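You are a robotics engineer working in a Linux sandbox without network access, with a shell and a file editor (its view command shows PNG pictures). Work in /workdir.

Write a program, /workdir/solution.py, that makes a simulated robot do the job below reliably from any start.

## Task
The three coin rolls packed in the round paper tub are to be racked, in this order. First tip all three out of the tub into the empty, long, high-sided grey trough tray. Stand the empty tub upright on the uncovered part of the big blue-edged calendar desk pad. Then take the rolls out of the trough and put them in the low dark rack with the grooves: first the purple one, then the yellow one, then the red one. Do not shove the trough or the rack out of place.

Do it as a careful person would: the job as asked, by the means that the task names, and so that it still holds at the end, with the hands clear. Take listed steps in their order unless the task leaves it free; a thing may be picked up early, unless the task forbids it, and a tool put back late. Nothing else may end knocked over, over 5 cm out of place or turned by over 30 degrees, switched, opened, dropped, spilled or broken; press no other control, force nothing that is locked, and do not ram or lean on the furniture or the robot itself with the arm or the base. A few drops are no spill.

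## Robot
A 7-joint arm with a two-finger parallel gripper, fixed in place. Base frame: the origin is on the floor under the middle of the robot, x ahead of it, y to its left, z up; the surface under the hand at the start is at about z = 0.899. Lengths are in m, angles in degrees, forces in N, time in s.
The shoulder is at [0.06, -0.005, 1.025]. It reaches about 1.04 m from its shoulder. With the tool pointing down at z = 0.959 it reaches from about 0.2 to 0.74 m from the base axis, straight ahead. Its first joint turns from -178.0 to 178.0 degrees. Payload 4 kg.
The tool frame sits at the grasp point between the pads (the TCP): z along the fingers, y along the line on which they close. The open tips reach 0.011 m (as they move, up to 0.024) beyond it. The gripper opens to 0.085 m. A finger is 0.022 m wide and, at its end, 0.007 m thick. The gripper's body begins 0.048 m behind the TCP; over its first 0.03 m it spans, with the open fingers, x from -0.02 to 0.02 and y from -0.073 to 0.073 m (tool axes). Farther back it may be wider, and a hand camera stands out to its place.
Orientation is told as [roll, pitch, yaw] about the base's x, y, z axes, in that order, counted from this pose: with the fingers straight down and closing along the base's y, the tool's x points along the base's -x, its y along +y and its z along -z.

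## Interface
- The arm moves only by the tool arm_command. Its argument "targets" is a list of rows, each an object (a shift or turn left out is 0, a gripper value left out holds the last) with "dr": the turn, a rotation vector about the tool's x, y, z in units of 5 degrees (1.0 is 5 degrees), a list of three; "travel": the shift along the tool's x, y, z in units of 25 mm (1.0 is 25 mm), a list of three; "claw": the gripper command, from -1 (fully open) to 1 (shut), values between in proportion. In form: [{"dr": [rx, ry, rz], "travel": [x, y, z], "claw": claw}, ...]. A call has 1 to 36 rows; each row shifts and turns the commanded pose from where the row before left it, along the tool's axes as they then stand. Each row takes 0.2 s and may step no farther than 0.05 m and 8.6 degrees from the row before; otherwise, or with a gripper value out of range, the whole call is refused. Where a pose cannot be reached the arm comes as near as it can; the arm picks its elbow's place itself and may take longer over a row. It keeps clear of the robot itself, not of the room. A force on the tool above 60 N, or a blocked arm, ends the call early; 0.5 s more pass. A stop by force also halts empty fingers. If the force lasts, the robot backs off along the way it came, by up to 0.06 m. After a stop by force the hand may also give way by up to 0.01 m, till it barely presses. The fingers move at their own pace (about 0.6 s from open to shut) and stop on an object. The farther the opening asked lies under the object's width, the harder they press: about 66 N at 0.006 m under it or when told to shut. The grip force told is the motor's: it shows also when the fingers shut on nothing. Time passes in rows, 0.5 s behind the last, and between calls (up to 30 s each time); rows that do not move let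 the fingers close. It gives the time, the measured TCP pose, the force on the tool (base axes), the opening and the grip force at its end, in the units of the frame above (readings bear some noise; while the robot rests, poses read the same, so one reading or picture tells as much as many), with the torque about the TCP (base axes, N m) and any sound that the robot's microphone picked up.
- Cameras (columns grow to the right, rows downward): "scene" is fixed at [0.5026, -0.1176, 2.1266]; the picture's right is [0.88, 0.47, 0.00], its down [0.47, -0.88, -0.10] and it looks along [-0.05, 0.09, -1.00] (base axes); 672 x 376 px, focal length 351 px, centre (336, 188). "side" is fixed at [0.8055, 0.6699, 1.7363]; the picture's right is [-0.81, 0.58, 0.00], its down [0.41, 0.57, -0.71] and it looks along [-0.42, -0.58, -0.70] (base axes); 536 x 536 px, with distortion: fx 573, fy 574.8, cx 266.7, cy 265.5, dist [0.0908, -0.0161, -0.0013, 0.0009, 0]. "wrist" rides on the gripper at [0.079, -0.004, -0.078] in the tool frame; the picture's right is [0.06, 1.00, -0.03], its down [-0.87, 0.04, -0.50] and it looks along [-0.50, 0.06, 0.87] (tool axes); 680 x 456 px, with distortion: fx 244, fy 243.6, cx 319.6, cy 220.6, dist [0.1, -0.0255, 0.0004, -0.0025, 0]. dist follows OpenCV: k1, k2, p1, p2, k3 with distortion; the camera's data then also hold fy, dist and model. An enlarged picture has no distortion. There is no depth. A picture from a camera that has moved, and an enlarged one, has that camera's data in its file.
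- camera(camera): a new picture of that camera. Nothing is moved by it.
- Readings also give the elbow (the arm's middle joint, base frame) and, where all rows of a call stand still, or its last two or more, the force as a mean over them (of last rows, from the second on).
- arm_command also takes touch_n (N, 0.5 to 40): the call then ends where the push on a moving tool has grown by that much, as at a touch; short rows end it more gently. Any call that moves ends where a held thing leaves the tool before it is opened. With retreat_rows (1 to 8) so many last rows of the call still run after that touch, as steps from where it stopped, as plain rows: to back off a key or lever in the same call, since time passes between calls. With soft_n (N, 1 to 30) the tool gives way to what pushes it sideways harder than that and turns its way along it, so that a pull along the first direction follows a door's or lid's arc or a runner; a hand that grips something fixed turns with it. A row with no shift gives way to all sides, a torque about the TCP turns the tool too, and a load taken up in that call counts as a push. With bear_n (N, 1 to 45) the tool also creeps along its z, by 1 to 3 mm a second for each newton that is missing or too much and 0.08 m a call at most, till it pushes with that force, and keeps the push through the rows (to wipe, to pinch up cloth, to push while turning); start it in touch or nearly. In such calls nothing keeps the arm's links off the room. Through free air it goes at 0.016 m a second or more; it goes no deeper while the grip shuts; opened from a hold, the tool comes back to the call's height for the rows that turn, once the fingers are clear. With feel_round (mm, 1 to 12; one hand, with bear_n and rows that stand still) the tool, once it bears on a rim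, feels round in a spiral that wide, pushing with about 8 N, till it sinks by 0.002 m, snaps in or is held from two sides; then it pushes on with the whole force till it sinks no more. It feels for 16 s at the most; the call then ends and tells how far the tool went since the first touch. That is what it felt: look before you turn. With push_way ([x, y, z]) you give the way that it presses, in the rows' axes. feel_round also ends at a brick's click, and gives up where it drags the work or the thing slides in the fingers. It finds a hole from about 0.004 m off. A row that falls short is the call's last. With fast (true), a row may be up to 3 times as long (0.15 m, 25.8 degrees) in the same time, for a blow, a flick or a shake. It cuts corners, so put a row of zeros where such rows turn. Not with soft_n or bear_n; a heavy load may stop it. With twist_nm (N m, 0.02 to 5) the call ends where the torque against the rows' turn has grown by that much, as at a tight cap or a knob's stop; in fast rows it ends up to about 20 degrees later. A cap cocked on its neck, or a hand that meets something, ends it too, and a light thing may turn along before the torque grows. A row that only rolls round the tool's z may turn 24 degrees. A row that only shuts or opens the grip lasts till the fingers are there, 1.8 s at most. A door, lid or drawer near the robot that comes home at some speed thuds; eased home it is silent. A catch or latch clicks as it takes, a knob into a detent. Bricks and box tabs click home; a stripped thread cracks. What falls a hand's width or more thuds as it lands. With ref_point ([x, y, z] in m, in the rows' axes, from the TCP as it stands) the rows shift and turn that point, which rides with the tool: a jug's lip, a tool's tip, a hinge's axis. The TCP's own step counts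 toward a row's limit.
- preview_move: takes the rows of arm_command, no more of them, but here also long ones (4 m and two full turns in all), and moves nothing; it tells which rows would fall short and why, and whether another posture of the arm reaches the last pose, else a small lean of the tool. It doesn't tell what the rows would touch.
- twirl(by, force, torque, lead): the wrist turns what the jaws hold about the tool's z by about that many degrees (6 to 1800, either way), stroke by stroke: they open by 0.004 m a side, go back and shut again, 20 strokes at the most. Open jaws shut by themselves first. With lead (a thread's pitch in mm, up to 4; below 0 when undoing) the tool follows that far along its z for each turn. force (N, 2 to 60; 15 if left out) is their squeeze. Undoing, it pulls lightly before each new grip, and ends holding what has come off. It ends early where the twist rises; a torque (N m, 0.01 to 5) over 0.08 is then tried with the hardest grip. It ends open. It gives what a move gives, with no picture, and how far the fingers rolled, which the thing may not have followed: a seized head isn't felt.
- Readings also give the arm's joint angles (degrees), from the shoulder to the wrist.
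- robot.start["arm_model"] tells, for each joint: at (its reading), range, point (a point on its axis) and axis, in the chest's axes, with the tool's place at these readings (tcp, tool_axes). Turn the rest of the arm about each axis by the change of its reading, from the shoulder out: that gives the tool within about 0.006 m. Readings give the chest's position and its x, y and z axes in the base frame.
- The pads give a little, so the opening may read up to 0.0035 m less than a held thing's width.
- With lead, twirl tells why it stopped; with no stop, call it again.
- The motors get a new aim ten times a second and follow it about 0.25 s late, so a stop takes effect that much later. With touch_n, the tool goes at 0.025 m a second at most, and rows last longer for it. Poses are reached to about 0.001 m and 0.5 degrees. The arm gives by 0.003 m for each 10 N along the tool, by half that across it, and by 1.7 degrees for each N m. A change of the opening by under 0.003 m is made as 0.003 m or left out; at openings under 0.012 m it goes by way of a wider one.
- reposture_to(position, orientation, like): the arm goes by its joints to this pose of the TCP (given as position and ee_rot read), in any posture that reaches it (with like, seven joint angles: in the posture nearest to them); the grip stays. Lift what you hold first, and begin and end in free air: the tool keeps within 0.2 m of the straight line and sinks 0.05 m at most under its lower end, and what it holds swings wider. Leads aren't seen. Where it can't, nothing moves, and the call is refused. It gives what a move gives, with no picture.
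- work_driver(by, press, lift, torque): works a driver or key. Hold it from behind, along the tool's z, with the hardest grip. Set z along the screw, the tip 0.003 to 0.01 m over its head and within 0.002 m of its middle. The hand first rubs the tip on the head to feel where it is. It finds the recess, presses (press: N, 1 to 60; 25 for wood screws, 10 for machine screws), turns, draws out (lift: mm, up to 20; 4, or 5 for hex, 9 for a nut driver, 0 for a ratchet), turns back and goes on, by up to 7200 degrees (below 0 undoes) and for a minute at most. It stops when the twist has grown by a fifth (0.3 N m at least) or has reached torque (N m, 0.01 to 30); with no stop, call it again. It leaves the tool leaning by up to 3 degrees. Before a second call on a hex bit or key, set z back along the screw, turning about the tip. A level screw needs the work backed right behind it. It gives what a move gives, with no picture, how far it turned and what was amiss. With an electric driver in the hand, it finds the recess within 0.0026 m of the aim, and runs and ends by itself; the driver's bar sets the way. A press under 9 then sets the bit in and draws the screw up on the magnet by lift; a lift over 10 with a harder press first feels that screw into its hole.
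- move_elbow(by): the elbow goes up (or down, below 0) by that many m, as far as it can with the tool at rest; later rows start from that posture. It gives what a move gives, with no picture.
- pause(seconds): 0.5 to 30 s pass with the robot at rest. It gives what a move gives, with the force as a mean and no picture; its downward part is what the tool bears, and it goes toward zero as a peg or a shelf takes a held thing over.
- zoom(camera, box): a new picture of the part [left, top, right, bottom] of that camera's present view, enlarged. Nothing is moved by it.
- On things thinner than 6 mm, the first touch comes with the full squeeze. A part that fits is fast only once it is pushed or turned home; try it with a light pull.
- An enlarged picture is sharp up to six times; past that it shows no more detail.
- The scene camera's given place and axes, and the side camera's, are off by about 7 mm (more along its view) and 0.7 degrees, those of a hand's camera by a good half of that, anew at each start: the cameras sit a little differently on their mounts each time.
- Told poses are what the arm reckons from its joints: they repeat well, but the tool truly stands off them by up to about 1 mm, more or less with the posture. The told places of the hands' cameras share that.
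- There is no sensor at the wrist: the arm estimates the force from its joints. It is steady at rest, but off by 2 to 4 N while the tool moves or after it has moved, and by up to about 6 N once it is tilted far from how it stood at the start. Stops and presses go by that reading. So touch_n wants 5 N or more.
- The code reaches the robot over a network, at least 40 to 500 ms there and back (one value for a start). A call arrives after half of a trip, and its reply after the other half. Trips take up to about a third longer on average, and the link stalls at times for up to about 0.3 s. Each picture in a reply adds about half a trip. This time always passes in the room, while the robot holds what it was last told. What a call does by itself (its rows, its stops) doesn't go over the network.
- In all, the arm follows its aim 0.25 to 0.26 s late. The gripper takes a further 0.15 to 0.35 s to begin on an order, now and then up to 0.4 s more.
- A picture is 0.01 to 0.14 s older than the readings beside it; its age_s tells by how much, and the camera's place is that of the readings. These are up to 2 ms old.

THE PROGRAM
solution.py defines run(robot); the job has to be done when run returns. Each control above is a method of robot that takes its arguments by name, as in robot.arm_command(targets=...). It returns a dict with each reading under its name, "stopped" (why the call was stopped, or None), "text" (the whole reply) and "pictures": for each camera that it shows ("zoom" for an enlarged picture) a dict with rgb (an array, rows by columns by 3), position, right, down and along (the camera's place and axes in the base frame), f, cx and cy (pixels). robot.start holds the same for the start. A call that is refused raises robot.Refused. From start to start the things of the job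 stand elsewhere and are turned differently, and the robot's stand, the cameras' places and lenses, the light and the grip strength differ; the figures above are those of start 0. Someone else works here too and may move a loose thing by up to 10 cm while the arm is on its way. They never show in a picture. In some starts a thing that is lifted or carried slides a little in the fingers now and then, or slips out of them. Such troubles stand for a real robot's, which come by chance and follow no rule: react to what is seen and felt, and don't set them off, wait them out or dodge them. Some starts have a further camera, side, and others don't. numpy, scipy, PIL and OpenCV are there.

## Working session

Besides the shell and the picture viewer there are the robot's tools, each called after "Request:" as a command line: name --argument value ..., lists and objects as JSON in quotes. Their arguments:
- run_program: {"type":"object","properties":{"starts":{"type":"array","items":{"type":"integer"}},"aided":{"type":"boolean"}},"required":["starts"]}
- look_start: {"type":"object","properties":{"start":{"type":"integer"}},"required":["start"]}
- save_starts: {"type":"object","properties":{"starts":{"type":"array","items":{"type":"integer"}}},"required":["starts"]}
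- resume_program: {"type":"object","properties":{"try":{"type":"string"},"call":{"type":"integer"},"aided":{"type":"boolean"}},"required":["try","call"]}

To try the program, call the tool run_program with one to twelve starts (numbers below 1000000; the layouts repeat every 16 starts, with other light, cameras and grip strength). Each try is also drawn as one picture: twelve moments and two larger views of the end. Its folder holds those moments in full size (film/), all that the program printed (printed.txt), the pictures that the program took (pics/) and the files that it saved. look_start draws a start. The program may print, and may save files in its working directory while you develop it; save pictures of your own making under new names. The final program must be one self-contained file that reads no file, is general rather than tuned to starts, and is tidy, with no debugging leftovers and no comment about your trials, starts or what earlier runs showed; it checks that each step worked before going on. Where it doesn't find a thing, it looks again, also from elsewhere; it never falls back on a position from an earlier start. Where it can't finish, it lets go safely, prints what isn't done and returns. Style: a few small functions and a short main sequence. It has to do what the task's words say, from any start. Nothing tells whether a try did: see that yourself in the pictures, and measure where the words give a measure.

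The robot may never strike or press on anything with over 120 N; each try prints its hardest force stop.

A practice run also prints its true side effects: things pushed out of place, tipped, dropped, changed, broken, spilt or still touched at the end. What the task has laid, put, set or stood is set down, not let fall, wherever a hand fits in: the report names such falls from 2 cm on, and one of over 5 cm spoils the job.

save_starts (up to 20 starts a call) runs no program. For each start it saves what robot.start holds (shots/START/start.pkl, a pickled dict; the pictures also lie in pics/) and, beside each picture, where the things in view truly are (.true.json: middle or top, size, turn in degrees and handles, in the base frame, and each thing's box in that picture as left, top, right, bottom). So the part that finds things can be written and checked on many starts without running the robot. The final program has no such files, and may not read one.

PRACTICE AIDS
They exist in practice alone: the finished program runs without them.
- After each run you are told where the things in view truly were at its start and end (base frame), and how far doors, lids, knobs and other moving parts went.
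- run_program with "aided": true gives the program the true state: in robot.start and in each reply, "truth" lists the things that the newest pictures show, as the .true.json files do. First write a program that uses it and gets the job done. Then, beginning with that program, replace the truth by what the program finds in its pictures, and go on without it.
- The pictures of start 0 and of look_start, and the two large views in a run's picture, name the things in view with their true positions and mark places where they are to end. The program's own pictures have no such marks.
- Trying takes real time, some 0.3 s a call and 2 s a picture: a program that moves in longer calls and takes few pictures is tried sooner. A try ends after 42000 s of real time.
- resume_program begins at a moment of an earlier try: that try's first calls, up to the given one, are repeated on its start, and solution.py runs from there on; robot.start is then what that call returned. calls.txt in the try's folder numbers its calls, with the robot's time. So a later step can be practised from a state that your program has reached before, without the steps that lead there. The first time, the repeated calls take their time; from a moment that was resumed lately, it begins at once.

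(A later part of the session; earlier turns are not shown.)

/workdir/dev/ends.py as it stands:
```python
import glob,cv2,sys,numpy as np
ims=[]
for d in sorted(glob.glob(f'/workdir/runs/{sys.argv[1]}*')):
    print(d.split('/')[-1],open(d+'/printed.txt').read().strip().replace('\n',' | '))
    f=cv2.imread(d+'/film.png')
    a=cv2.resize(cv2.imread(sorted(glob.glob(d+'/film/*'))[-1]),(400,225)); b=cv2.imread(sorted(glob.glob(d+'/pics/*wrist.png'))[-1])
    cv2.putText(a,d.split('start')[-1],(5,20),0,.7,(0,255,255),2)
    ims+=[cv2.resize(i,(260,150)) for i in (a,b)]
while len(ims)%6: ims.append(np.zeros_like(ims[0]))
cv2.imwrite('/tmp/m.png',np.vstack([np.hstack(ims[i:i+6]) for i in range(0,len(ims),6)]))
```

```bash
cd /workdir && cp dev/main.py dev/main_v17.py; cp dev/main.py solution.py; awk 'length>120' solution.py; python -m pyflakes solution.py; diff dev/main_v15.py solution.py | grep '^>' ; grep -n -i "truth\|open(\|pickle\|start [0-9]" solution.py | grep -v "arm.open\|self.open\|def open"
```

```text
> Pad = namedtuple("Pad", "bare band")
> GLARE = np.log(262)  # log brightness from which a picture is washed out
>     usable = image.max(-1) < GLARE
>         inner, outer = np.roll(profiles, reach, axis=1), np.roll(profiles, -reach, axis=1)
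>         contrast = (outer - inner).clip(0) * np.where(outer > GLARE, 1.5, 0.5) if lit_rim else np.abs(outer - inner) / 3
> def find_pad(views, centre, half):
>     """A roomy point of the bare area within a long blue edge, and one of the edge's broad band; or None."""
>     bare, blue = (blur(light, 1, -2) > -0.3) & (saturation < 0.2), (saturation > 0.25) & (hue > -175) & (hue < -115)
>     for edge in blobs(blue):
>             spot = points[area][np.argmax(np.minimum(room[area], 0.1) - 0.2 * off_middle)]
>             broad_and_near = blur(blue, 8) - apart(points, spot - 0.1 * heading(0))
>             return Pad(spot, points[blue][broad_and_near[blue].argmax()])
>     return (x[0], x[1:]) if agreeing >= 55 else None
>         return [(self.pad.bare, 0.18)] if thing is TROUGH else []
>     def pads(self):
>         """The desk pad as each overview shows it, if it does."""
>             pad = find_pad(views, centre + PAD * UP, half)
>             if pad:
>                 yield pad
>         raise Trouble("the desk pad and its print could not be made out")
>         """Take the counter's height and the hand camera's mount from the pad's calendar or its lettered band."""
>         for pad in self.pads():
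>             for spot in pad:
>                 outward = azimuth(spot)
>                 result = calibrate([self.look(spot + shift * heading(outward), outward + side, distance, slant).picture
>                                     for side, shift, distance, slant in looks], spot)
>                 if result:
>                     self.counter, self.mount, self.pad = result[0] - PAD, result[1], pad
>                     return
>     arm, spot = work.arm, next(work.pads()).bare
python3.13: No module named pyflakes
```

Request:
run_program --starts '[944000,944001,944002,944003,944004,944005,944006,944007,944008,944009,944010,944011]'

```text
start 944000: the program ran to its end; ended at 275 s after 194 calls; force stops 0; side effects: none; picture: runs/075_start944000/film.png
truly, at the start (base frame, m): paper tub middle [0.472, 0.217, 0.934], turned -92.0 degrees; narrow tray middle [0.402, 0.0, 0.924], turned 16.0 degrees; desk pad top [0.463, 0.399, 0.902], turned -88.0 degrees; two euro coin roll middle [0.488, 0.218, 0.916], turned 95.0 degrees; coin roll tray middle [0.441, -0.396, 0.908], turned 87.0 degrees; one euro coin roll middle [0.457, 0.218, 0.915], turned -87.0 degrees; five cent coin roll middle [0.471, 0.216, 0.933], turned -86.0 degrees; player card middle [0.558, 0.021, 0.947], turned -99.0 degrees; player card middle [0.594, 0.015, 0.947], turned -99.0 degrees; zero key middle [0.582, -0.106, 0.918], slid to -0.0 (shut 0.0, open 0.002); player card middle [0.629, 0.009, 0.947], turned -99.0 degrees; comma key middle [0.583, -0.134, 0.918], slid to -0.0 (shut 0.0, open 0.002); one key middle [0.608, -0.105, 0.918], slid to -0.0 (shut 0.0, open 0.002); equals key middle [0.584, -0.162, 0.918], slid to -0.0 (shut 0.0, open 0.002); ok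 key middle [0.604, 0.117, 0.932], slid to -0.0 (shut 0.0, open 0.002); two key middle [0.609, -0.133, 0.918], slid to -0.0 (shut 0.0, open 0.002)
truly, at the end (base frame, m): paper tub middle [0.489, 0.414, 0.937], turned -129.0 degrees; narrow tray middle [0.402, 0.0, 0.924], turned 16.0 degrees; desk pad top [0.463, 0.399, 0.902], turned -88.0 degrees; two euro coin roll middle [0.445, -0.38, 0.917], turned -3.0 degrees; coin roll tray middle [0.441, -0.396, 0.908], turned 87.0 degrees; one euro coin roll middle [0.442, -0.413, 0.915], turned 177.0 degrees; five cent coin roll middle [0.444, -0.34, 0.914], turned 177.0 degrees; ten euro banknote middle [0.619, -0.256, 0.904], its own corners [[0.557, -0.293, 0.903], [0.684, -0.285, 0.903], [0.68, -0.218, 0.903], [0.553, -0.226, 0.903]], 100% lying open; plus key middle [0.585, -0.19, 0.918], slid to -0.0 (shut 0.0, open 0.002); minus key middle [0.611, -0.189, 0.918], slid to -0.0 (shut 0.0, open 0.002); equals key middle [0.584, -0.162, 0.918], slid to -0.0 (shut 0.0, open 0.002); receipt pad middle [0.646, -0.556, 0.902], turned -103.0 degrees; three key middle [0.61, -0.161, 0.918], slid to -0.0 (shut 0.0, open 0.002); times key middle [0.637, -0.188, 0.918], slid to -0.0 (shut 0.0, open 0.002); comma key middle [0.583, -0.134, 0.918], slid to -0.0 (shut 0.0, open 0.002); banknote tray middle [0.692, -0.253, 0.906], turned -88.0 degrees
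truly, parts that move: zero key slides from 0 (shut) to 2 (open) mm: -0 at the start, -0 to -0 on the way, -0 at the end; comma key slides from 0 (shut) to 2 (open) mm: -0 at the start, -0 to -0 on the way, -0 at the end; one key slides from 0 (shut) to 2 (open) mm: -0 at the start, -0 to -0 on the way, -0 at the end; equals key slides from 0 (shut) to 2 (open) mm: -0 at the start, -0 to -0 on the way, -0 at the end; ok key slides from 0 (shut) to 2 (open) mm: -0 at the start, -0 to -0 on the way, -0 at the end; two key slides from 0 (shut) to 2 (open) mm: -0 at the start, -0 to -0 on the way, -0 at the end; pay out key slides from 0 (shut) to 2 (open) mm: -0 at the start, -0 to -0 on the way, -0 at the end; plus five key slides from 0 (shut) to 2 (open) mm: -0 at the start, -0 to -0 on the way, -0 at the end

start 944001: the program ran to its end; ended at 306 s after 219 calls; force stops 0; side effects: none; picture: runs/075_start944001/film.png
truly, at the start (base frame, m): paper tub middle [0.531, 0.15, 0.933], turned -77.0 degrees; narrow tray middle [0.468, -0.068, 0.922], turned -7.0 degrees; desk pad top [0.536, 0.336, 0.901], turned -94.0 degrees; two euro coin roll middle [0.545, 0.153, 0.915], turned 103.0 degrees; coin roll tray middle [0.393, -0.59, 0.907], turned 98.0 degrees; one euro coin roll middle [0.518, 0.147, 0.914], turned 103.0 degrees; five cent coin roll middle [0.529, 0.15, 0.933], turned -77.0 degrees; plus key middle [0.593, -0.262, 0.917], slid to -0.0 (shut 0.0, open 0.002); equals key middle [0.595, -0.234, 0.917], slid to -0.0 (shut 0.0, open 0.002); comma key middle [0.597, -0.206, 0.917], slid to -0.0 (shut 0.0, open 0.002); zero key middle [0.599, -0.179, 0.917], slid to -0.0 (shut 0.0, open 0.002); player card middle [0.601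, -0.083, 0.946], turned -88.0 degrees; minus key middle [0.619, -0.264, 0.917], slid to -0.0 (shut 0.0, open 0.002); three key middle [0.621, -0.236, 0.917], slid to -0.0 (shut 0.0, open 0.002); two key middle [0.623, -0.208, 0.917], slid to -0.0 (shut 0.0, open 0.002); one key middle [0.625, -0.181, 0.917], slid to -0.0 (shut 0.0, open 0.002)
truly, at the end (base frame, m): paper tub middle [0.564, 0.362, 0.936], turned -129.0 degrees; narrow tray middle [0.468, -0.068, 0.922], turned -7.0 degrees; desk pad top [0.536, 0.336, 0.901], turned -94.0 degrees; two euro coin roll middle [0.384, -0.532, 0.915], turned 7.0 degrees; coin roll tray middle [0.393, -0.59, 0.907], turned 98.0 degrees; one euro coin roll middle [0.389, -0.566, 0.914], turned 8.0 degrees; five cent coin roll middle [0.398, -0.614, 0.913], turned -173.0 degrees; bell button middle [0.567, -0.745, 0.958], slid to -0.0 (shut 0.0, open 0.005); desk bell middle [0.567, -0.745, 0.923], turned -94.0 degrees; receipt pad middle [0.607, -0.565, 0.901], turned -109.0 degrees; ink pad middle [0.696, -0.765, 0.906], turned -94.0 degrees; rubber stamp middle [0.72, -0.651, 0.937], turned -86.0 degrees; ten euro banknote middle [0.619, -0.332, 0.903], its own corners [[0.554, -0.362, 0.902], [0.681, -0.368, 0.902], [0.685, -0.301, 0.902], [0.558, -0.295, 0.902]], 100% lying open; plus key middle [0.593, -0.262, 0.917], slid to -0.0 (shut 0.0, open 0.002)
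truly, parts that move: plus key slides from 0 (shut) to 2 (open) mm: -0 at the start, -0 to -0 on the way, -0 at the end; equals key slides from 0 (shut) to 2 (open) mm: -0 at the start, -0 to -0 on the way, -0 at the end; comma key slides from 0 (shut) to 2 (open) mm: -0 at the start, -0 to -0 on the way, -0 at the end; zero key slides from 0 (shut) to 2 (open) mm: -0 at the start, -0 to -0 on the way, -0 at the end; minus key slides from 0 (shut) to 2 (open) mm: -0 at the start, -0 to -0 on the way, -0 at the end; three key slides from 0 (shut) to 2 (open) mm: -0 at the start, -0 to -0 on the way, -0 at the end; two key slides from 0 (shut) to 2 (open) mm: -0 at the start, -0 to -0 on the way, -0 at the end; one key slides from 0 (shut) to 2 (open) mm: -0 at the start, -0 to -0 on the way, -0 at the end
What the hand held slipped out at 167 s.

start 944002: the program ran to its end; ended at 300 s after 202 calls; force stops 0; side effects: none; picture: runs/075_start944002/film.png
truly, at the start (base frame, m): paper tub middle [0.537, 0.134, 0.925], turned -85.0 degrees; narrow tray middle [0.483, -0.114, 0.914], turned 5.0 degrees; desk pad top [0.545, 0.324, 0.893], turned -89.0 degrees; two euro coin roll middle [0.551, 0.135, 0.907], turned 95.0 degrees; coin roll tray middle [0.496, -0.624, 0.899], turned 108.0 degrees; one euro coin roll middle [0.524, 0.132, 0.906], turned 95.0 degrees; five cent coin roll middle [0.535, 0.133, 0.925], turned -85.0 degrees; pay out key middle [0.679, 0.091, 0.923], slid to -0.0 (shut 0.0, open 0.002); player card middle [0.63, -0.094, 0.938], turned -79.0 degrees; ok key middle [0.68, 0.039, 0.923], slid to -0.0 (shut 0.0, open 0.002); player card middle [0.666, -0.087, 0.938], turned -79.0 degrees; plus five key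 middle [0.717, 0.091, 0.923], slid to -0.0 (shut 0.0, open 0.002)
truly, at the end (base frame, m): paper tub middle [0.549, 0.334, 0.928], turned -133.0 degrees; narrow tray middle [0.483, -0.114, 0.914], turned 5.0 degrees; desk pad top [0.545, 0.324, 0.893], turned -89.0 degrees; two euro coin roll middle [0.478, -0.571, 0.907], turned 19.0 degrees; coin roll tray middle [0.496, -0.624, 0.899], turned 108.0 degrees; one euro coin roll middle [0.468, -0.537, 0.906], turned 18.0 degrees; five cent coin roll middle [0.491, -0.605, 0.905], turned -161.0 degrees; receipt pad middle [0.667, -0.597, 0.893], turned -71.0 degrees; bell button middle [0.67, -0.75, 0.95], slid to -0.0 (shut 0.0, open 0.005); desk bell middle [0.67, -0.75, 0.915], turned -89.0 degrees; ink pad middle [0.799, -0.759, 0.898], turned -89.0 degrees; rubber stamp middle [0.814, -0.644, 0.929], turned -81.0 degrees; ten euro banknote middle [0.686, -0.334, 0.895], its own corners [[0.624, -0.37, 0.894], [0.75, -0.365, 0.894], [0.748, -0.298, 0.894], [0.621, -0.303, 0.894]], 100% lying open; plus key middle [0.653, -0.267, 0.909], slid to -0.0 (shut 0.0, open 0.002)
truly, parts that move: pay out key slides from 0 (shut) to 2 (open) mm: -0 at the start, -0 to -0 on the way, -0 at the end; ok key slides from 0 (shut) to 2 (open) mm: -0 at the start, -0 to -0 on the way, -0 at the end; plus five key slides from 0 (shut) to 2 (open) mm: -0 at the start, -0 to -0 on the way, -0 at the end; plus ten key slides from 0 (shut) to 2 (open) mm: -0 at the start, -0 to -0 on the way, -0 at the end; zero key slides from 0 (shut) to 2 (open) mm: -0 at the start, -0 to -0 on the way, -0 at the end; comma key slides from 0 (shut) to 2 (open) mm: -0 at the start, -0 to -0 on the way, -0 at the end; equals key slides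 from 0 (shut) to 2 (open) mm: -0 at the start, -0 to -0 on the way, -0 at the end; one key slides from 0 (shut) to 2 (open) mm: -0 at the start, -0 to -0 on the way, -0 at the end

start 944003: the program ran to its end; ended at 356 s after 223 calls; force stops 0; side effects: none; picture: runs/075_start944003/film.png
truly, at the start (base frame, m): paper tub middle [0.535, 0.14, 0.938], turned -99.0 degrees; narrow tray middle [0.482, -0.081, 0.927], turned -6.0 degrees; desk pad top [0.56, 0.327, 0.906], turned -95.0 degrees; two euro coin roll middle [0.553, 0.137, 0.92], turned 86.0 degrees; coin roll tray middle [0.416, -0.57, 0.912], turned 71.0 degrees; one euro coin roll middle [0.521, 0.142, 0.919], turned 81.0 degrees; five cent coin roll middle [0.535, 0.14, 0.936], turned -95.0 degrees; player card middle [0.626, -0.076, 0.951], turned -95.0 degrees; player card middle [0.662, -0.079, 0.951], turned -95.0 degrees; zero key middle [0.615, -0.188, 0.922], slid to -0.0 (shut 0.0, open 0.002); comma key middle [0.612, -0.216, 0.922], slid to -0.0 (shut 0.0, open 0.002); ok key middle [0.664, 0.03, 0.936], slid to -0.0 (shut 0.0, open 0.002); one key middle [0.641, -0.19, 0.922], slid to -0.0 (shut 0.0, open 0.002); player card middle [0.697, -0.083, 0.951], turned -95.0 degrees; equals key middle [0.61, -0.244, 0.922], slid to -0.0 (shut 0.0, open 0.002); two key middle [0.638, -0.218, 0.922], slid to -0.0 (shut 0.0, open 0.002)
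truly, at the end (base frame, m): paper tub middle [0.508, 0.382, 0.941], turned -124.0 degrees; narrow tray middle [0.482, -0.082, 0.927], turned -6.0 degrees; desk pad top [0.56, 0.327, 0.906], turned -95.0 degrees; two euro coin roll middle [0.421, -0.557, 0.92], turned -19.0 degrees; coin roll tray middle [0.416, -0.57, 0.912], turned 71.0 degrees; one euro coin roll middle [0.433, -0.518, 0.919], turned -19.0 degrees; five cent coin roll middle [0.447, -0.476, 0.918], turned 161.0 degrees; receipt pad middle [0.622, -0.633, 0.906], turned -83.0 degrees; desk bell middle [0.574, -0.754, 0.928], turned -95.0 degrees; ten euro banknote middle [0.633, -0.341, 0.908], its own corners [[0.567, -0.371, 0.907], [0.694, -0.379, 0.907], [0.698, -0.312, 0.907], [0.572, -0.304, 0.907]], 100% lying open; plus key middle [0.607, -0.272, 0.922], slid to -0.0 (shut 0.0, open 0.002); rubber stamp middle [0.728, -0.663, 0.942], turned -87.0 degrees; minus key middle [0.633, -0.274, 0.922], slid to -0.0 (shut 0.0, open 0.002); ink pad middle [0.702, -0.776, 0.911], turned -95.0 degrees; equals key middle [0.61, -0.244, 0.922], slid to -0.0 (shut 0.0, open 0.002); banknote tray middle [0.705, -0.348, 0.91], turned -95.0 degrees
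truly, parts that move: zero key slides from 0 (shut) to 2 (open) mm: -0 at the start, -0 to -0 on the way, -0 at the end; comma key slides from 0 (shut) to 2 (open) mm: -0 at the start, -0 to -0 on the way, -0 at the end; ok key slides from 0 (shut) to 2 (open) mm: -0 at the start, -0 to -0 on the way, -0 at the end; one key slides from 0 (shut) to 2 (open) mm: -0 at the start, -0 to -0 on the way, -0 at the end; equals key slides from 0 (shut) to 2 (open) mm: -0 at the start, -0 to -0 on the way, -0 at the end; two key slides from 0 (shut) to 2 (open) mm: -0 at the start, -0 to -0 on the way, -0 at the end; pay out key slides from 0 (shut) to 2 (open) mm: -0 at the start, -0 to -0 on the way, -0 at the end; plus five key slides from 0 (shut) to 2 (open) mm: -0 at the start, -0 to -0 on the way, -0 at the end

start 944004: the program ran to its end; ended at 322 s after 198 calls; force stops 0; side effects: none; picture: runs/075_start944004/film.png
truly, at the start (base frame, m): paper tub middle [0.503, 0.128, 0.943], turned -79.0 degrees; narrow tray middle [0.47, -0.11, 0.932], turned -2.0 degrees; desk pad top [0.502, 0.314, 0.911], turned -90.0 degrees; two euro coin roll middle [0.516, 0.13, 0.925], turned 101.0 degrees; coin roll tray middle [0.421, -0.557, 0.917], turned -78.0 degrees; one euro coin roll middle [0.49, 0.125, 0.924], turned 101.0 degrees; five cent coin roll middle [0.502, 0.127, 0.943], turned 100.0 degrees; player card middle [0.608, -0.077, 0.956], turned -91.0 degrees; zero key middle [0.604, -0.194, 0.927], slid to -0.0 (shut 0.0, open 0.002); player card middle [0.644, -0.078, 0.956], turned -91.0 degrees; comma key middle [0.604, -0.222, 0.927], slid to -0.0 (shut 0.0, open 0.002); equals key middle [0.604, -0.25, 0.927], slid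 to -0.0 (shut 0.0, open 0.002); one key middle [0.63, -0.194, 0.927], slid to -0.0 (shut 0.0, open 0.002); two key middle [0.63, -0.222, 0.927], slid to -0.0 (shut 0.0, open 0.002); plus key middle [0.604, -0.278, 0.927], slid to -0.0 (shut 0.0, open 0.002); three key middle [0.63, -0.25, 0.927], slid to -0.0 (shut 0.0, open 0.002)
truly, at the end (base frame, m): paper tub middle [0.512, 0.326, 0.946], turned -129.0 degrees; narrow tray middle [0.47, -0.111, 0.932], turned -2.0 degrees; desk pad top [0.502, 0.314, 0.911], turned -90.0 degrees; two euro coin roll middle [0.41, -0.505, 0.925], turned 12.0 degrees; coin roll tray middle [0.421, -0.557, 0.917], turned -78.0 degrees; one euro coin roll middle [0.417, -0.542, 0.924], turned 13.0 degrees; five cent coin roll middle [0.4, -0.463, 0.923], turned 12.0 degrees; receipt pad middle [0.627, -0.545, 0.911], turned -64.0 degrees; bell button middle [0.615, -0.761, 0.968], slid to -0.0 (shut 0.0, open 0.005); desk bell middle [0.615, -0.761, 0.933], turned -90.0 degrees; ten euro banknote middle [0.636, -0.345, 0.913], its own corners [[0.573, -0.38, 0.912], [0.7, -0.377, 0.912], [0.698, -0.31, 0.912], [0.571, -0.313, 0.912]], 100% lying open; plus key middle [0.604, -0.278, 0.927], slid to -0.0 (shut 0.0, open 0.002); minus key middle [0.63, -0.278, 0.927], slid to -0.0 (shut 0.0, open 0.002); rubber stamp middle [0.76, -0.656, 0.947], turned -82.0 degrees; equals key middle [0.604, -0.25, 0.927], slid to -0.0 (shut 0.0, open 0.002); times key middle [0.656, -0.278, 0.927], slid to -0.0 (shut 0.0, open 0.002)
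truly, parts that move: zero key slides from 0 (shut) to 2 (open) mm: -0 at the start, -0 to -0 on the way, -0 at the end; comma key slides from 0 (shut) to 2 (open) mm: -0 at the start, -0 to -0 on the way, -0 at the end; equals key slides from 0 (shut) to 2 (open) mm: -0 at the start, -0 to -0 on the way, -0 at the end; one key slides from 0 (shut) to 2 (open) mm: -0 at the start, -0 to -0 on the way, -0 at the end; two key slides from 0 (shut) to 2 (open) mm: -0 at the start, -0 to -0 on the way, -0 at the end; plus key slides from 0 (shut) to 2 (open) mm: -0 at the start, -0 to -0 on the way, -0 at the end; three key slides from 0 (shut) to 2 (open) mm: -0 at the start, -0 to -0 on the way, -0 at the end; pay out key slides from 0 (shut) to 2 (open) mm: -0 at the start, -0 to -0 on the way, -0 at the end

start 944005: the program ran to its end; ended at 289 s after 194 calls; force stops 0; side effects: none; picture: runs/075_start944005/film.png
truly, at the start (base frame, m): paper tub middle [0.499, 0.175, 0.93], turned -83.0 degrees; narrow tray middle [0.398, -0.088, 0.92], turned -177.0 degrees; desk pad top [0.501, 0.358, 0.898], turned -93.0 degrees; two euro coin roll middle [0.513, 0.173, 0.912], turned 95.0 degrees; coin roll tray middle [0.405, -0.419, 0.904], turned -102.0 degrees; one euro coin roll middle [0.486, 0.173, 0.911], turned 97.0 degrees; five cent coin roll middle [0.494, 0.177, 0.932], turned 90.0 degrees; player card middle [0.594, -0.049, 0.943], turned -93.0 degrees; ok key middle [0.617, 0.065, 0.929], slid to -0.0 (shut 0.0, open 0.002); pay out key middle [0.62, 0.117, 0.929], slid to -0.0 (shut 0.0, open 0.002); player card middle [0.63, -0.051, 0.943], turned -93.0 degrees; plus ten key middle [0.655, 0.063, 0.929], slid to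 -0.0 (shut 0.0, open 0.002); plus five key middle [0.658, 0.115, 0.929], slid to -0.0 (shut 0.0, open 0.002); zero key middle [0.566, -0.145, 0.915], slid to -0.0 (shut 0.0, open 0.002); player card middle [0.666, -0.053, 0.943], turned -93.0 degrees; comma key middle [0.563, -0.173, 0.915], slid to -0.0 (shut 0.0, open 0.002)
truly, at the end (base frame, m): paper tub middle [0.502, 0.368, 0.933], turned -123.0 degrees; narrow tray middle [0.398, -0.088, 0.92], turned -177.0 degrees; desk pad top [0.501, 0.358, 0.898], turned -93.0 degrees; two euro coin roll middle [0.407, -0.405, 0.913], turned -12.0 degrees; coin roll tray middle [0.405, -0.419, 0.904], turned -102.0 degrees; one euro coin roll middle [0.397, -0.443, 0.912], turned -12.0 degrees; five cent coin roll middle [0.416, -0.36, 0.911], turned -12.0 degrees; plus key middle [0.557, -0.229, 0.915], slid to -0.0 (shut 0.0, open 0.002); ten euro banknote middle [0.6, -0.307, 0.9], its own corners [[0.535, -0.339, 0.9], [0.662, -0.342, 0.9], [0.664, -0.275, 0.9], [0.537, -0.272, 0.9]], 100% lying open; minus key middle [0.583, -0.232, 0.915], slid to -0.0 (shut 0.0, open 0.002); equals key middle [0.56, -0.201, 0.915], slid to -0.0 (shut 0.0, open 0.002); times key middle [0.609, -0.235, 0.915], slid to -0.0 (shut 0.0, open 0.002); three key middle [0.586, -0.204, 0.915], slid to -0.0 (shut 0.0, open 0.002); receipt pad middle [0.593, -0.6, 0.898], turned -139.0 degrees; comma key middle [0.563, -0.173, 0.915], slid to -0.0 (shut 0.0, open 0.002); six key middle [0.612, -0.207, 0.915], slid to -0.0 (shut 0.0, open 0.002)
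truly, parts that move: ok key slides from 0 (shut) to 2 (open) mm: -0 at the start, -0 to -0 on the way, -0 at the end; pay out key slides from 0 (shut) to 2 (open) mm: -0 at the start, -0 to -0 on the way, -0 at the end; plus ten key slides from 0 (shut) to 2 (open) mm: -0 at the start, -0 to -0 on the way, -0 at the end; plus five key slides from 0 (shut) to 2 (open) mm: -0 at the start, -0 to -0 on the way, -0 at the end; zero key slides from 0 (shut) to 2 (open) mm: -0 at the start, -0 to -0 on the way, -0 at the end; comma key slides from 0 (shut) to 2 (open) mm: -0 at the start, -0 to -0 on the way, -0 at the end; equals key slides from 0 (shut) to 2 (open) mm: -0 at the start, -0 to -0 on the way, -0 at the end; plus key slides from 0 (shut) to 2 (open) mm: -0 at the start, -0 to -0 on the way, -0 at the end

start 944006: the program ran to its end; ended at 335 s after 194 calls; force stops 0; side effects: none; picture: runs/075_start944006/film.png
truly, at the start (base frame, m): paper tub middle [0.524, 0.119, 0.935], turned -86.0 degrees; narrow tray middle [0.345, -0.193, 0.925], turned -16.0 degrees; desk pad top [0.54, 0.303, 0.903], turned -97.0 degrees; two euro coin roll middle [0.538, 0.12, 0.917], turned 94.0 degrees; coin roll tray middle [0.381, -0.562, 0.909], turned 98.0 degrees; one euro coin roll middle [0.511, 0.118, 0.916], turned 94.0 degrees; five cent coin roll middle [0.523, 0.119, 0.936], turned -89.0 degrees; mug middle [0.47, 0.578, 0.945], turned 122.0 degrees; desk pad middle [0.601, 0.471, 0.902], turned -97.0 degrees; pay out key middle [0.643, 0.054, 0.934], slid to -0.0 (shut 0.0, open 0.002); tally sheet middle [0.439, 0.588, 0.904], its own corners [[0.395, 0.667, 0.904], [0.379, 0.52, 0.904], [0.484, 0.509, 0.904], [0.499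, 0.656, 0.904]], 100% lying open
truly, at the end (base frame, m): paper tub middle [0.548, 0.343, 0.938], turned -128.0 degrees; narrow tray middle [0.345, -0.194, 0.925], turned -16.0 degrees; desk pad top [0.54, 0.303, 0.903], turned -97.0 degrees; two euro coin roll middle [0.381, -0.548, 0.918], turned 8.0 degrees; coin roll tray middle [0.382, -0.562, 0.909], turned 98.0 degrees; one euro coin roll middle [0.374, -0.507, 0.917], turned 8.0 degrees; five cent coin roll middle [0.385, -0.583, 0.916], turned -172.0 degrees; receipt pad middle [0.575, -0.588, 0.903], turned -141.0 degrees; bell button middle [0.524, -0.778, 0.96], slid to -0.0 (shut 0.0, open 0.005); desk bell middle [0.524, -0.778, 0.926], turned -97.0 degrees; ten euro banknote middle [0.594, -0.368, 0.905], its own corners [[0.528, -0.395, 0.905], [0.654, -0.407, 0.905], [0.661, -0.341, 0.905], [0.534, -0.328, 0.905]], 100% lying open; plus key middle [0.553, -0.294, 0.92], slid to -0.0 (shut 0.0, open 0.002); rubber stamp middle [0.681, -0.692, 0.939], turned -89.0 degrees; minus key middle [0.579, -0.296, 0.92], slid to -0.0 (shut 0.0, open 0.002); equals key middle [0.556, -0.266, 0.92], slid to -0.0 (shut 0.0, open 0.002); ink pad middle [0.652, -0.804, 0.909], turned -97.0 degrees
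truly, parts that move: pay out key slides from 0 (shut) to 2 (open) mm: -0 at the start, -0 to -0 on the way, -0 at the end; plus five key slides from 0 (shut) to 2 (open) mm: -0 at the start, -0 to -0 on the way, -0 at the end; ok key slides from 0 (shut) to 2 (open) mm: -0 at the start, -0 to -0 on the way, -0 at the end; plus ten key slides from 0 (shut) to 2 (open) mm: -0 at the start, -0 to -0 on the way, -0 at the end; zero key slides from 0 (shut) to 2 (open) mm: -0 at the start, -0 to -0 on the way, -0 at the end; comma key slides from 0 (shut) to 2 (open) mm: -0 at the start, -0 to -0 on the way, -0 at the end; equals key slides from 0 (shut) to 2 (open) mm: -0 at the start, -0 to -0 on the way, -0 at the end; plus key slides from 0 (shut) to 2 (open) mm: -0 at the start, -0 to -0 on the way, -0 at the end

start 944007: the program ran to its end; ended at 298 s after 198 calls; force stops 0; side effects: none; picture: runs/075_start944007/film.png
truly, at the start (base frame, m): paper tub middle [0.477, 0.179, 0.929], turned -84.0 degrees; narrow tray middle [0.393, -0.056, 0.919], turned 8.0 degrees; desk pad top [0.452, 0.367, 0.898], turned -83.0 degrees; two euro coin roll middle [0.491, 0.181, 0.911], turned 95.0 degrees; coin roll tray middle [0.511, -0.576, 0.904], turned -85.0 degrees; one euro coin roll middle [0.461, 0.176, 0.91], turned 95.0 degrees; five cent coin roll middle [0.475, 0.179, 0.929], turned -85.0 degrees; player card middle [0.57, -0.027, 0.942], turned -77.0 degrees; player card middle [0.605, -0.019, 0.942], turned -77.0 degrees; zero key middle [0.589, -0.126, 0.914], slid to -0.0 (shut 0.0, open 0.002); player card middle [0.64, -0.011, 0.942], turned -77.0 degrees; comma key middle [0.594, -0.154, 0.914], slid to -0.0 (shut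 0.0, open 0.002); one key middle [0.615, -0.122, 0.914], slid to -0.0 (shut 0.0, open 0.002); equals key middle [0.598, -0.182, 0.914], slid to -0.0 (shut 0.0, open 0.002); two key middle [0.619, -0.15, 0.914], slid to -0.0 (shut 0.0, open 0.002); four key middle [0.641, -0.118, 0.914], slid to -0.0 (shut 0.0, open 0.002)
truly, at the end (base frame, m): paper tub middle [0.494, 0.387, 0.932], turned -125.0 degrees; narrow tray middle [0.393, -0.056, 0.919], turned 8.0 degrees; desk pad top [0.452, 0.367, 0.898], turned -83.0 degrees; two euro coin roll middle [0.507, -0.559, 0.912], turned 5.0 degrees; coin roll tray middle [0.511, -0.577, 0.904], turned -85.0 degrees; one euro coin roll middle [0.506, -0.527, 0.911], turned 5.0 degrees; five cent coin roll middle [0.504, -0.485, 0.909], turned -175.0 degrees; bell button middle [0.688, -0.688, 0.954], slid to -0.0 (shut 0.0, open 0.005); receipt pad middle [0.696, -0.478, 0.898], turned -113.0 degrees; desk bell middle [0.688, -0.688, 0.92], turned -83.0 degrees; ten euro banknote middle [0.661, -0.272, 0.899], its own corners [[0.603, -0.314, 0.899], [0.728, -0.296, 0.899], [0.719, -0.23, 0.899], [0.593, -0.248, 0.899]], 100% lying open; rubber stamp middle [0.82, -0.567, 0.934], turned -75.0 degrees; plus key middle [0.602, -0.209, 0.914], slid to -0.0 (shut 0.0, open 0.002); ink pad middle [0.818, -0.683, 0.903], turned -83.0 degrees; minus key middle [0.628, -0.205, 0.914], slid to -0.0 (shut 0.0, open 0.002); equals key middle [0.598, -0.182, 0.914], slid to -0.0 (shut 0.0, open 0.002)
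truly, parts that move: zero key slides from 0 (shut) to 2 (open) mm: -0 at the start, -0 to -0 on the way, -0 at the end; comma key slides from 0 (shut) to 2 (open) mm: -0 at the start, -0 to -0 on the way, -0 at the end; one key slides from 0 (shut) to 2 (open) mm: -0 at the start, -0 to -0 on the way, -0 at the end; equals key slides from 0 (shut) to 2 (open) mm: -0 at the start, -0 to -0 on the way, -0 at the end; two key slides from 0 (shut) to 2 (open) mm: -0 at the start, -0 to -0 on the way, -0 at the end; four key slides from 0 (shut) to 2 (open) mm: -0 at the start, -0 to -0 on the way, -0 at the end; pay out key slides from 0 (shut) to 2 (open) mm: -0 at the start, -0 to -0 on the way, -0 at the end; plus five key slides from 0 (shut) to 2 (open) mm: -0 at the start, -0 to -0 on the way, -0 at the end

start 944008: the program ran to its end; ended at 270 s after 194 calls; force stops 0; side effects: none; picture: runs/075_start944008/film.png
truly, at the start (base frame, m): paper tub middle [0.5, 0.171, 0.942], turned -106.0 degrees; narrow tray middle [0.415, -0.055, 0.932], turned -168.0 degrees; desk pad top [0.49, 0.354, 0.91], turned -89.0 degrees; two euro coin roll middle [0.514, 0.167, 0.924], turned 74.0 degrees; coin roll tray middle [0.384, -0.404, 0.916], turned -68.0 degrees; one euro coin roll middle [0.488, 0.175, 0.923], turned 74.0 degrees; five cent coin roll middle [0.499, 0.172, 0.942], turned -106.0 degrees; player card middle [0.573, -0.062, 0.955], turned -78.0 degrees; player card middle [0.608, -0.054, 0.955], turned -78.0 degrees; zero key middle [0.599, -0.152, 0.927], slid to -0.0 (shut 0.0, open 0.002); comma key middle [0.599, -0.18, 0.927], slid to -0.0 (shut 0.0, open 0.002); equals key middle [0.599, -0.208, 0.927], slid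 to -0.0 (shut 0.0, open 0.002); player card middle [0.643, -0.047, 0.955], turned -78.0 degrees; one key middle [0.625, -0.152, 0.927], slid to -0.0 (shut 0.0, open 0.002); plus key middle [0.6, -0.236, 0.927], slid to -0.0 (shut 0.0, open 0.002); two key middle [0.625, -0.18, 0.927], slid to -0.0 (shut 0.0, open 0.002)
truly, at the end (base frame, m): paper tub middle [0.502, 0.361, 0.945], turned -128.0 degrees; narrow tray middle [0.414, -0.055, 0.932], turned -169.0 degrees; desk pad top [0.49, 0.354, 0.91], turned -89.0 degrees; two euro coin roll middle [0.378, -0.385, 0.925], turned 21.0 degrees; coin roll tray middle [0.384, -0.404, 0.916], turned -68.0 degrees; one euro coin roll middle [0.392, -0.42, 0.923], turned 21.0 degrees; five cent coin roll middle [0.362, -0.346, 0.922], turned -158.0 degrees; plus key middle [0.6, -0.236, 0.927], slid to -0.0 (shut 0.0, open 0.002); ten euro banknote middle [0.632, -0.303, 0.912], its own corners [[0.57, -0.339, 0.911], [0.697, -0.334, 0.911], [0.694, -0.267, 0.911], [0.568, -0.272, 0.911]], 100% lying open; equals key middle [0.599, -0.208, 0.927], slid to -0.0 (shut 0.0, open 0.002); minus key middle [0.626, -0.236, 0.927], slid to -0.0 (shut 0.0, open 0.002); receipt pad middle [0.67, -0.533, 0.91], turned -46.0 degrees; comma key middle [0.599, -0.18, 0.927], slid to -0.0 (shut 0.0, open 0.002); three key middle [0.625, -0.208, 0.927], slid to -0.0 (shut 0.0, open 0.002); times key middle [0.652, -0.236, 0.927], slid to -0.0 (shut 0.0, open 0.002); zero key middle [0.599, -0.152, 0.927], slid to -0.0 (shut 0.0, open 0.002)
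truly, parts that move: zero key slides from 0 (shut) to 2 (open) mm: -0 at the start, -0 to -0 on the way, -0 at the end; comma key slides from 0 (shut) to 2 (open) mm: -0 at the start, -0 to -0 on the way, -0 at the end; equals key slides from 0 (shut) to 2 (open) mm: -0 at the start, -0 to -0 on the way, -0 at the end; one key slides from 0 (shut) to 2 (open) mm: -0 at the start, -0 to -0 on the way, -0 at the end; plus key slides from 0 (shut) to 2 (open) mm: -0 at the start, -0 to -0 on the way, -0 at the end; two key slides from 0 (shut) to 2 (open) mm: -0 at the start, -0 to -0 on the way, -0 at the end; pay out key slides from 0 (shut) to 2 (open) mm: -0 at the start, -0 to -0 on the way, -0 at the end; plus five key slides from 0 (shut) to 2 (open) mm: -0 at the start, -0 to -0 on the way, -0 at the end

start 944009: the program ran to its end; ended at 274 s after 194 calls; force stops 0; side effects: none; picture: runs/075_start944009/film.png
truly, at the start (base frame, m): paper tub middle [0.493, 0.175, 0.927], turned -78.0 degrees; narrow tray middle [0.493, -0.052, 0.917], turned 12.0 degrees; desk pad top [0.478, 0.354, 0.895], turned -83.0 degrees; two euro coin roll middle [0.506, 0.178, 0.909], turned 102.0 degrees; coin roll tray middle [0.502, -0.405, 0.901], turned 88.0 degrees; one euro coin roll middle [0.48, 0.172, 0.908], turned 102.0 degrees; five cent coin roll middle [0.491, 0.174, 0.927], turned -78.0 degrees; comma key middle [0.64, -0.157, 0.912], slid to -0.0 (shut 0.0, open 0.002); zero key middle [0.636, -0.129, 0.912], slid to -0.0 (shut 0.0, open 0.002); equals key middle [0.643, -0.184, 0.912], slid to -0.0 (shut 0.0, open 0.002); plus key middle [0.647, -0.212, 0.912], slid to -0.0 (shut 0.0, open 0.002); player card middle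 [0.641, -0.031, 0.94], turned -83.0 degrees; two key middle [0.665, -0.153, 0.912], slid to -0.0 (shut 0.0, open 0.002); one key middle [0.662, -0.126, 0.912], slid to -0.0 (shut 0.0, open 0.002); three key middle [0.669, -0.181, 0.912], slid to -0.0 (shut 0.0, open 0.002)
truly, at the end (base frame, m): paper tub middle [0.507, 0.373, 0.93], turned -130.0 degrees; narrow tray middle [0.493, -0.052, 0.917], turned 13.0 degrees; desk pad top [0.478, 0.354, 0.895], turned -83.0 degrees; two euro coin roll middle [0.502, -0.387, 0.91], turned -1.0 degrees; coin roll tray middle [0.502, -0.405, 0.901], turned 88.0 degrees; one euro coin roll middle [0.501, -0.423, 0.909], turned -2.0 degrees; five cent coin roll middle [0.503, -0.343, 0.907], turned 178.0 degrees; plus key middle [0.647, -0.212, 0.912], slid to -0.0 (shut 0.0, open 0.002); ten euro banknote middle [0.692, -0.284, 0.897], its own corners [[0.634, -0.326, 0.897], [0.759, -0.308, 0.897], [0.75, -0.241, 0.897], [0.624, -0.26, 0.897]], 100% lying open; equals key middle [0.643, -0.184, 0.912], slid to -0.0 (shut 0.0, open 0.002); minus key middle [0.673, -0.209, 0.912], slid to -0.0 (shut 0.0, open 0.002); comma key middle [0.64, -0.157, 0.912], slid to -0.0 (shut 0.0, open 0.002); three key middle [0.669, -0.181, 0.912], slid to -0.0 (shut 0.0, open 0.002); times key middle [0.698, -0.206, 0.912], slid to -0.0 (shut 0.0, open 0.002); receipt pad middle [0.693, -0.599, 0.895], turned -89.0 degrees; two key middle [0.665, -0.153, 0.912], slid to -0.0 (shut 0.0, open 0.002)
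truly, parts that move: comma key slides from 0 (shut) to 2 (open) mm: -0 at the start, -0 to -0 on the way, -0 at the end; zero key slides from 0 (shut) to 2 (open) mm: -0 at the start, -0 to -0 on the way, -0 at the end; equals key slides from 0 (shut) to 2 (open) mm: -0 at the start, -0 to -0 on the way, -0 at the end; plus key slides from 0 (shut) to 2 (open) mm: -0 at the start, -0 to -0 on the way, -0 at the end; two key slides from 0 (shut) to 2 (open) mm: -0 at the start, -0 to -0 on the way, -0 at the end; one key slides from 0 (shut) to 2 (open) mm: -0 at the start, -0 to -0 on the way, -0 at the end; three key slides from 0 (shut) to 2 (open) mm: -0 at the start, -0 to -0 on the way, -0 at the end; pay out key slides from 0 (shut) to 2 (open) mm: -0 at the start, -0 to -0 on the way, -0 at the end

start 944010: the program ran to its end; ended at 302 s after 197 calls; force stops 0; side effects: none; picture: runs/075_start944010/film.png
truly, at the start (base frame, m): paper tub middle [0.452, 0.166, 0.943], turned -73.0 degrees; narrow tray middle [0.393, -0.018, 0.933], turned 100.0 degrees; desk pad top [0.446, 0.344, 0.912], turned -85.0 degrees; two euro coin roll middle [0.465, 0.17, 0.925], turned 107.0 degrees; coin roll tray middle [0.486, -0.384, 0.918], turned -81.0 degrees; one euro coin roll middle [0.438, 0.161, 0.924], turned 107.0 degrees; five cent coin roll middle [0.449, 0.165, 0.943], turned -73.0 degrees; player card middle [0.598, -0.045, 0.956], turned -85.0 degrees; zero key middle [0.605, -0.149, 0.928], slid to -0.0 (shut 0.0, open 0.002); comma key middle [0.609, -0.177, 0.928], slid to -0.0 (shut 0.0, open 0.002); equals key middle [0.612, -0.204, 0.928], slid to -0.0 (shut 0.0, open 0.002); plus key middle [0.615, -0.232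, 0.928], slid to -0.0 (shut 0.0, open 0.002); one key middle [0.631, -0.146, 0.928], slid to -0.0 (shut 0.0, open 0.002); two key middle [0.635, -0.174, 0.928], slid to -0.0 (shut 0.0, open 0.002); three key middle [0.638, -0.201, 0.928], slid to -0.0 (shut 0.0, open 0.002); player card middle [0.634, -0.042, 0.956], turned -85.0 degrees
truly, at the end (base frame, m): paper tub middle [0.462, 0.363, 0.946], turned -119.0 degrees; narrow tray middle [0.393, -0.019, 0.933], turned 100.0 degrees; desk pad top [0.446, 0.344, 0.912], turned -85.0 degrees; two euro coin roll middle [0.486, -0.366, 0.926], turned 9.0 degrees; coin roll tray middle [0.486, -0.384, 0.918], turned -81.0 degrees; one euro coin roll middle [0.492, -0.402, 0.924], turned 9.0 degrees; five cent coin roll middle [0.477, -0.324, 0.924], turned -171.0 degrees; ten euro banknote middle [0.642, -0.299, 0.913], its own corners [[0.583, -0.34, 0.913], [0.709, -0.325, 0.913], [0.701, -0.259, 0.913], [0.575, -0.274, 0.913]], 100% lying open; plus key middle [0.615, -0.232, 0.928], slid to -0.0 (shut 0.0, open 0.002); equals key middle [0.612, -0.204, 0.928], slid to -0.0 (shut 0.0, open 0.002); minus key middle [0.641, -0.229, 0.928], slid to -0.0 (shut 0.0, open 0.002); comma key middle [0.609, -0.177, 0.928], slid to -0.0 (shut 0.0, open 0.002); three key middle [0.638, -0.201, 0.928], slid to -0.0 (shut 0.0, open 0.002); times key middle [0.667, -0.226, 0.928], slid to -0.0 (shut 0.0, open 0.002); two key middle [0.635, -0.174, 0.928], slid to -0.0 (shut 0.0, open 0.002); zero key middle [0.605, -0.149, 0.928], slid to -0.0 (shut 0.0, open 0.002)
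truly, parts that move: zero key slides from 0 (shut) to 2 (open) mm: -0 at the start, -0 to -0 on the way, -0 at the end; comma key slides from 0 (shut) to 2 (open) mm: -0 at the start, -0 to -0 on the way, -0 at the end; equals key slides from 0 (shut) to 2 (open) mm: -0 at the start, -0 to -0 on the way, -0 at the end; plus key slides from 0 (shut) to 2 (open) mm: -0 at the start, -0 to -0 on the way, -0 at the end; one key slides from 0 (shut) to 2 (open) mm: -0 at the start, -0 to -0 on the way, -0 at the end; two key slides from 0 (shut) to 2 (open) mm: -0 at the start, -0 to -0 on the way, -0 at the end; three key slides from 0 (shut) to 2 (open) mm: -0 at the start, -0 to -0 on the way, -0 at the end; pay out key slides from 0 (shut) to 2 (open) mm: -0 at the start, -0 to -0 on the way, -0 at the end

start 944011: the program ran to its end; ended at 281 s after 194 calls; force stops 0; side effects: none; picture: runs/075_start944011/film.png
truly, at the start (base frame, m): paper tub middle [0.509, 0.095, 0.942], turned -101.0 degrees; narrow tray middle [0.469, -0.127, 0.932], turned -10.0 degrees; desk pad top [0.526, 0.286, 0.911], turned -95.0 degrees; two euro coin roll middle [0.523, 0.093, 0.925], turned 79.0 degrees; coin roll tray middle [0.368, -0.459, 0.917], turned -51.0 degrees; one euro coin roll middle [0.496, 0.098, 0.923], turned 79.0 degrees; five cent coin roll middle [0.508, 0.096, 0.943], turned -101.0 degrees; player card middle [0.608, -0.124, 0.956], turned -95.0 degrees; ok key middle [0.634, -0.01, 0.941], slid to -0.0 (shut 0.0, open 0.002); pay out key middle [0.639, 0.042, 0.941], slid to -0.0 (shut 0.0, open 0.002); player card middle [0.644, -0.127, 0.956], turned -95.0 degrees; plus ten key middle [0.672, -0.013, 0.941], slid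 to -0.0 (shut 0.0, open 0.002); plus five key middle [0.677, 0.039, 0.941], slid to -0.0 (shut 0.0, open 0.002); zero key middle [0.589, -0.22, 0.927], slid to -0.0 (shut 0.0, open 0.002); player card middle [0.68, -0.13, 0.956], turned -95.0 degrees; comma key middle [0.588, -0.248, 0.927], slid to -0.0 (shut 0.0, open 0.002)
truly, at the end (base frame, m): paper tub middle [0.522, 0.3, 0.946], turned -136.0 degrees; narrow tray middle [0.468, -0.128, 0.932], turned -10.0 degrees; desk pad top [0.526, 0.286, 0.911], turned -95.0 degrees; two euro coin roll middle [0.355, -0.443, 0.925], turned 39.0 degrees; coin roll tray middle [0.368, -0.459, 0.917], turned -51.0 degrees; one euro coin roll middle [0.378, -0.472, 0.924], turned 39.0 degrees; five cent coin roll middle [0.332, -0.414, 0.923], turned -142.0 degrees; ten euro banknote middle [0.607, -0.382, 0.913], its own corners [[0.542, -0.412, 0.912], [0.668, -0.419, 0.912], [0.672, -0.352, 0.912], [0.545, -0.345, 0.912]], 100% lying open; plus key middle [0.584, -0.304, 0.927], slid to -0.0 (shut 0.0, open 0.002); equals key middle [0.586, -0.276, 0.927], slid to -0.0 (shut 0.0, open 0.002); minus key middle [0.61, -0.306, 0.927], slid to -0.0 (shut 0.0, open 0.002); three key middle [0.612, -0.278, 0.927], slid to -0.0 (shut 0.0, open 0.002); comma key middle [0.588, -0.248, 0.927], slid to -0.0 (shut 0.0, open 0.002); times key middle [0.636, -0.307, 0.927], slid to -0.0 (shut 0.0, open 0.002); receipt pad middle [0.591, -0.609, 0.911], turned -51.0 degrees; two key middle [0.614, -0.25, 0.927], slid to -0.0 (shut 0.0, open 0.002)
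truly, parts that move: ok key slides from 0 (shut) to 2 (open) mm: -0 at the start, -0 to -0 on the way, -0 at the end; pay out key slides from 0 (shut) to 2 (open) mm: -0 at the start, -0 to -0 on the way, -0 at the end; plus ten key slides from 0 (shut) to 2 (open) mm: -0 at the start, -0 to -0 on the way, -0 at the end; plus five key slides from 0 (shut) to 2 (open) mm: -0 at the start, -0 to -0 on the way, -0 at the end; zero key slides from 0 (shut) to 2 (open) mm: -0 at the start, -0 to -0 on the way, -0 at the end; comma key slides from 0 (shut) to 2 (open) mm: -0 at the start, -0 to -0 on the way, -0 at the end; one key slides from 0 (shut) to 2 (open) mm: -0 at the start, -0 to -0 on the way, -0 at the end; equals key slides from 0 (shut) to 2 (open) mm: -0 at the start, -0 to -0 on the way, -0 at the end
```

```bash
cd /workdir && cmp solution.py dev/main_v17.py && echo same && python dev/ends.py 075 | tail -80; wc -l solution.py
```

```text
same
075_start944000 
075_start944001 What the hand held slipped out at 167 s.
075_start944002 
075_start944003 
075_start944004 
075_start944005 
075_start944006 
075_start944007 
075_start944008 
075_start944009 
075_start944010 
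075_start944011 
1152 solution.py
```

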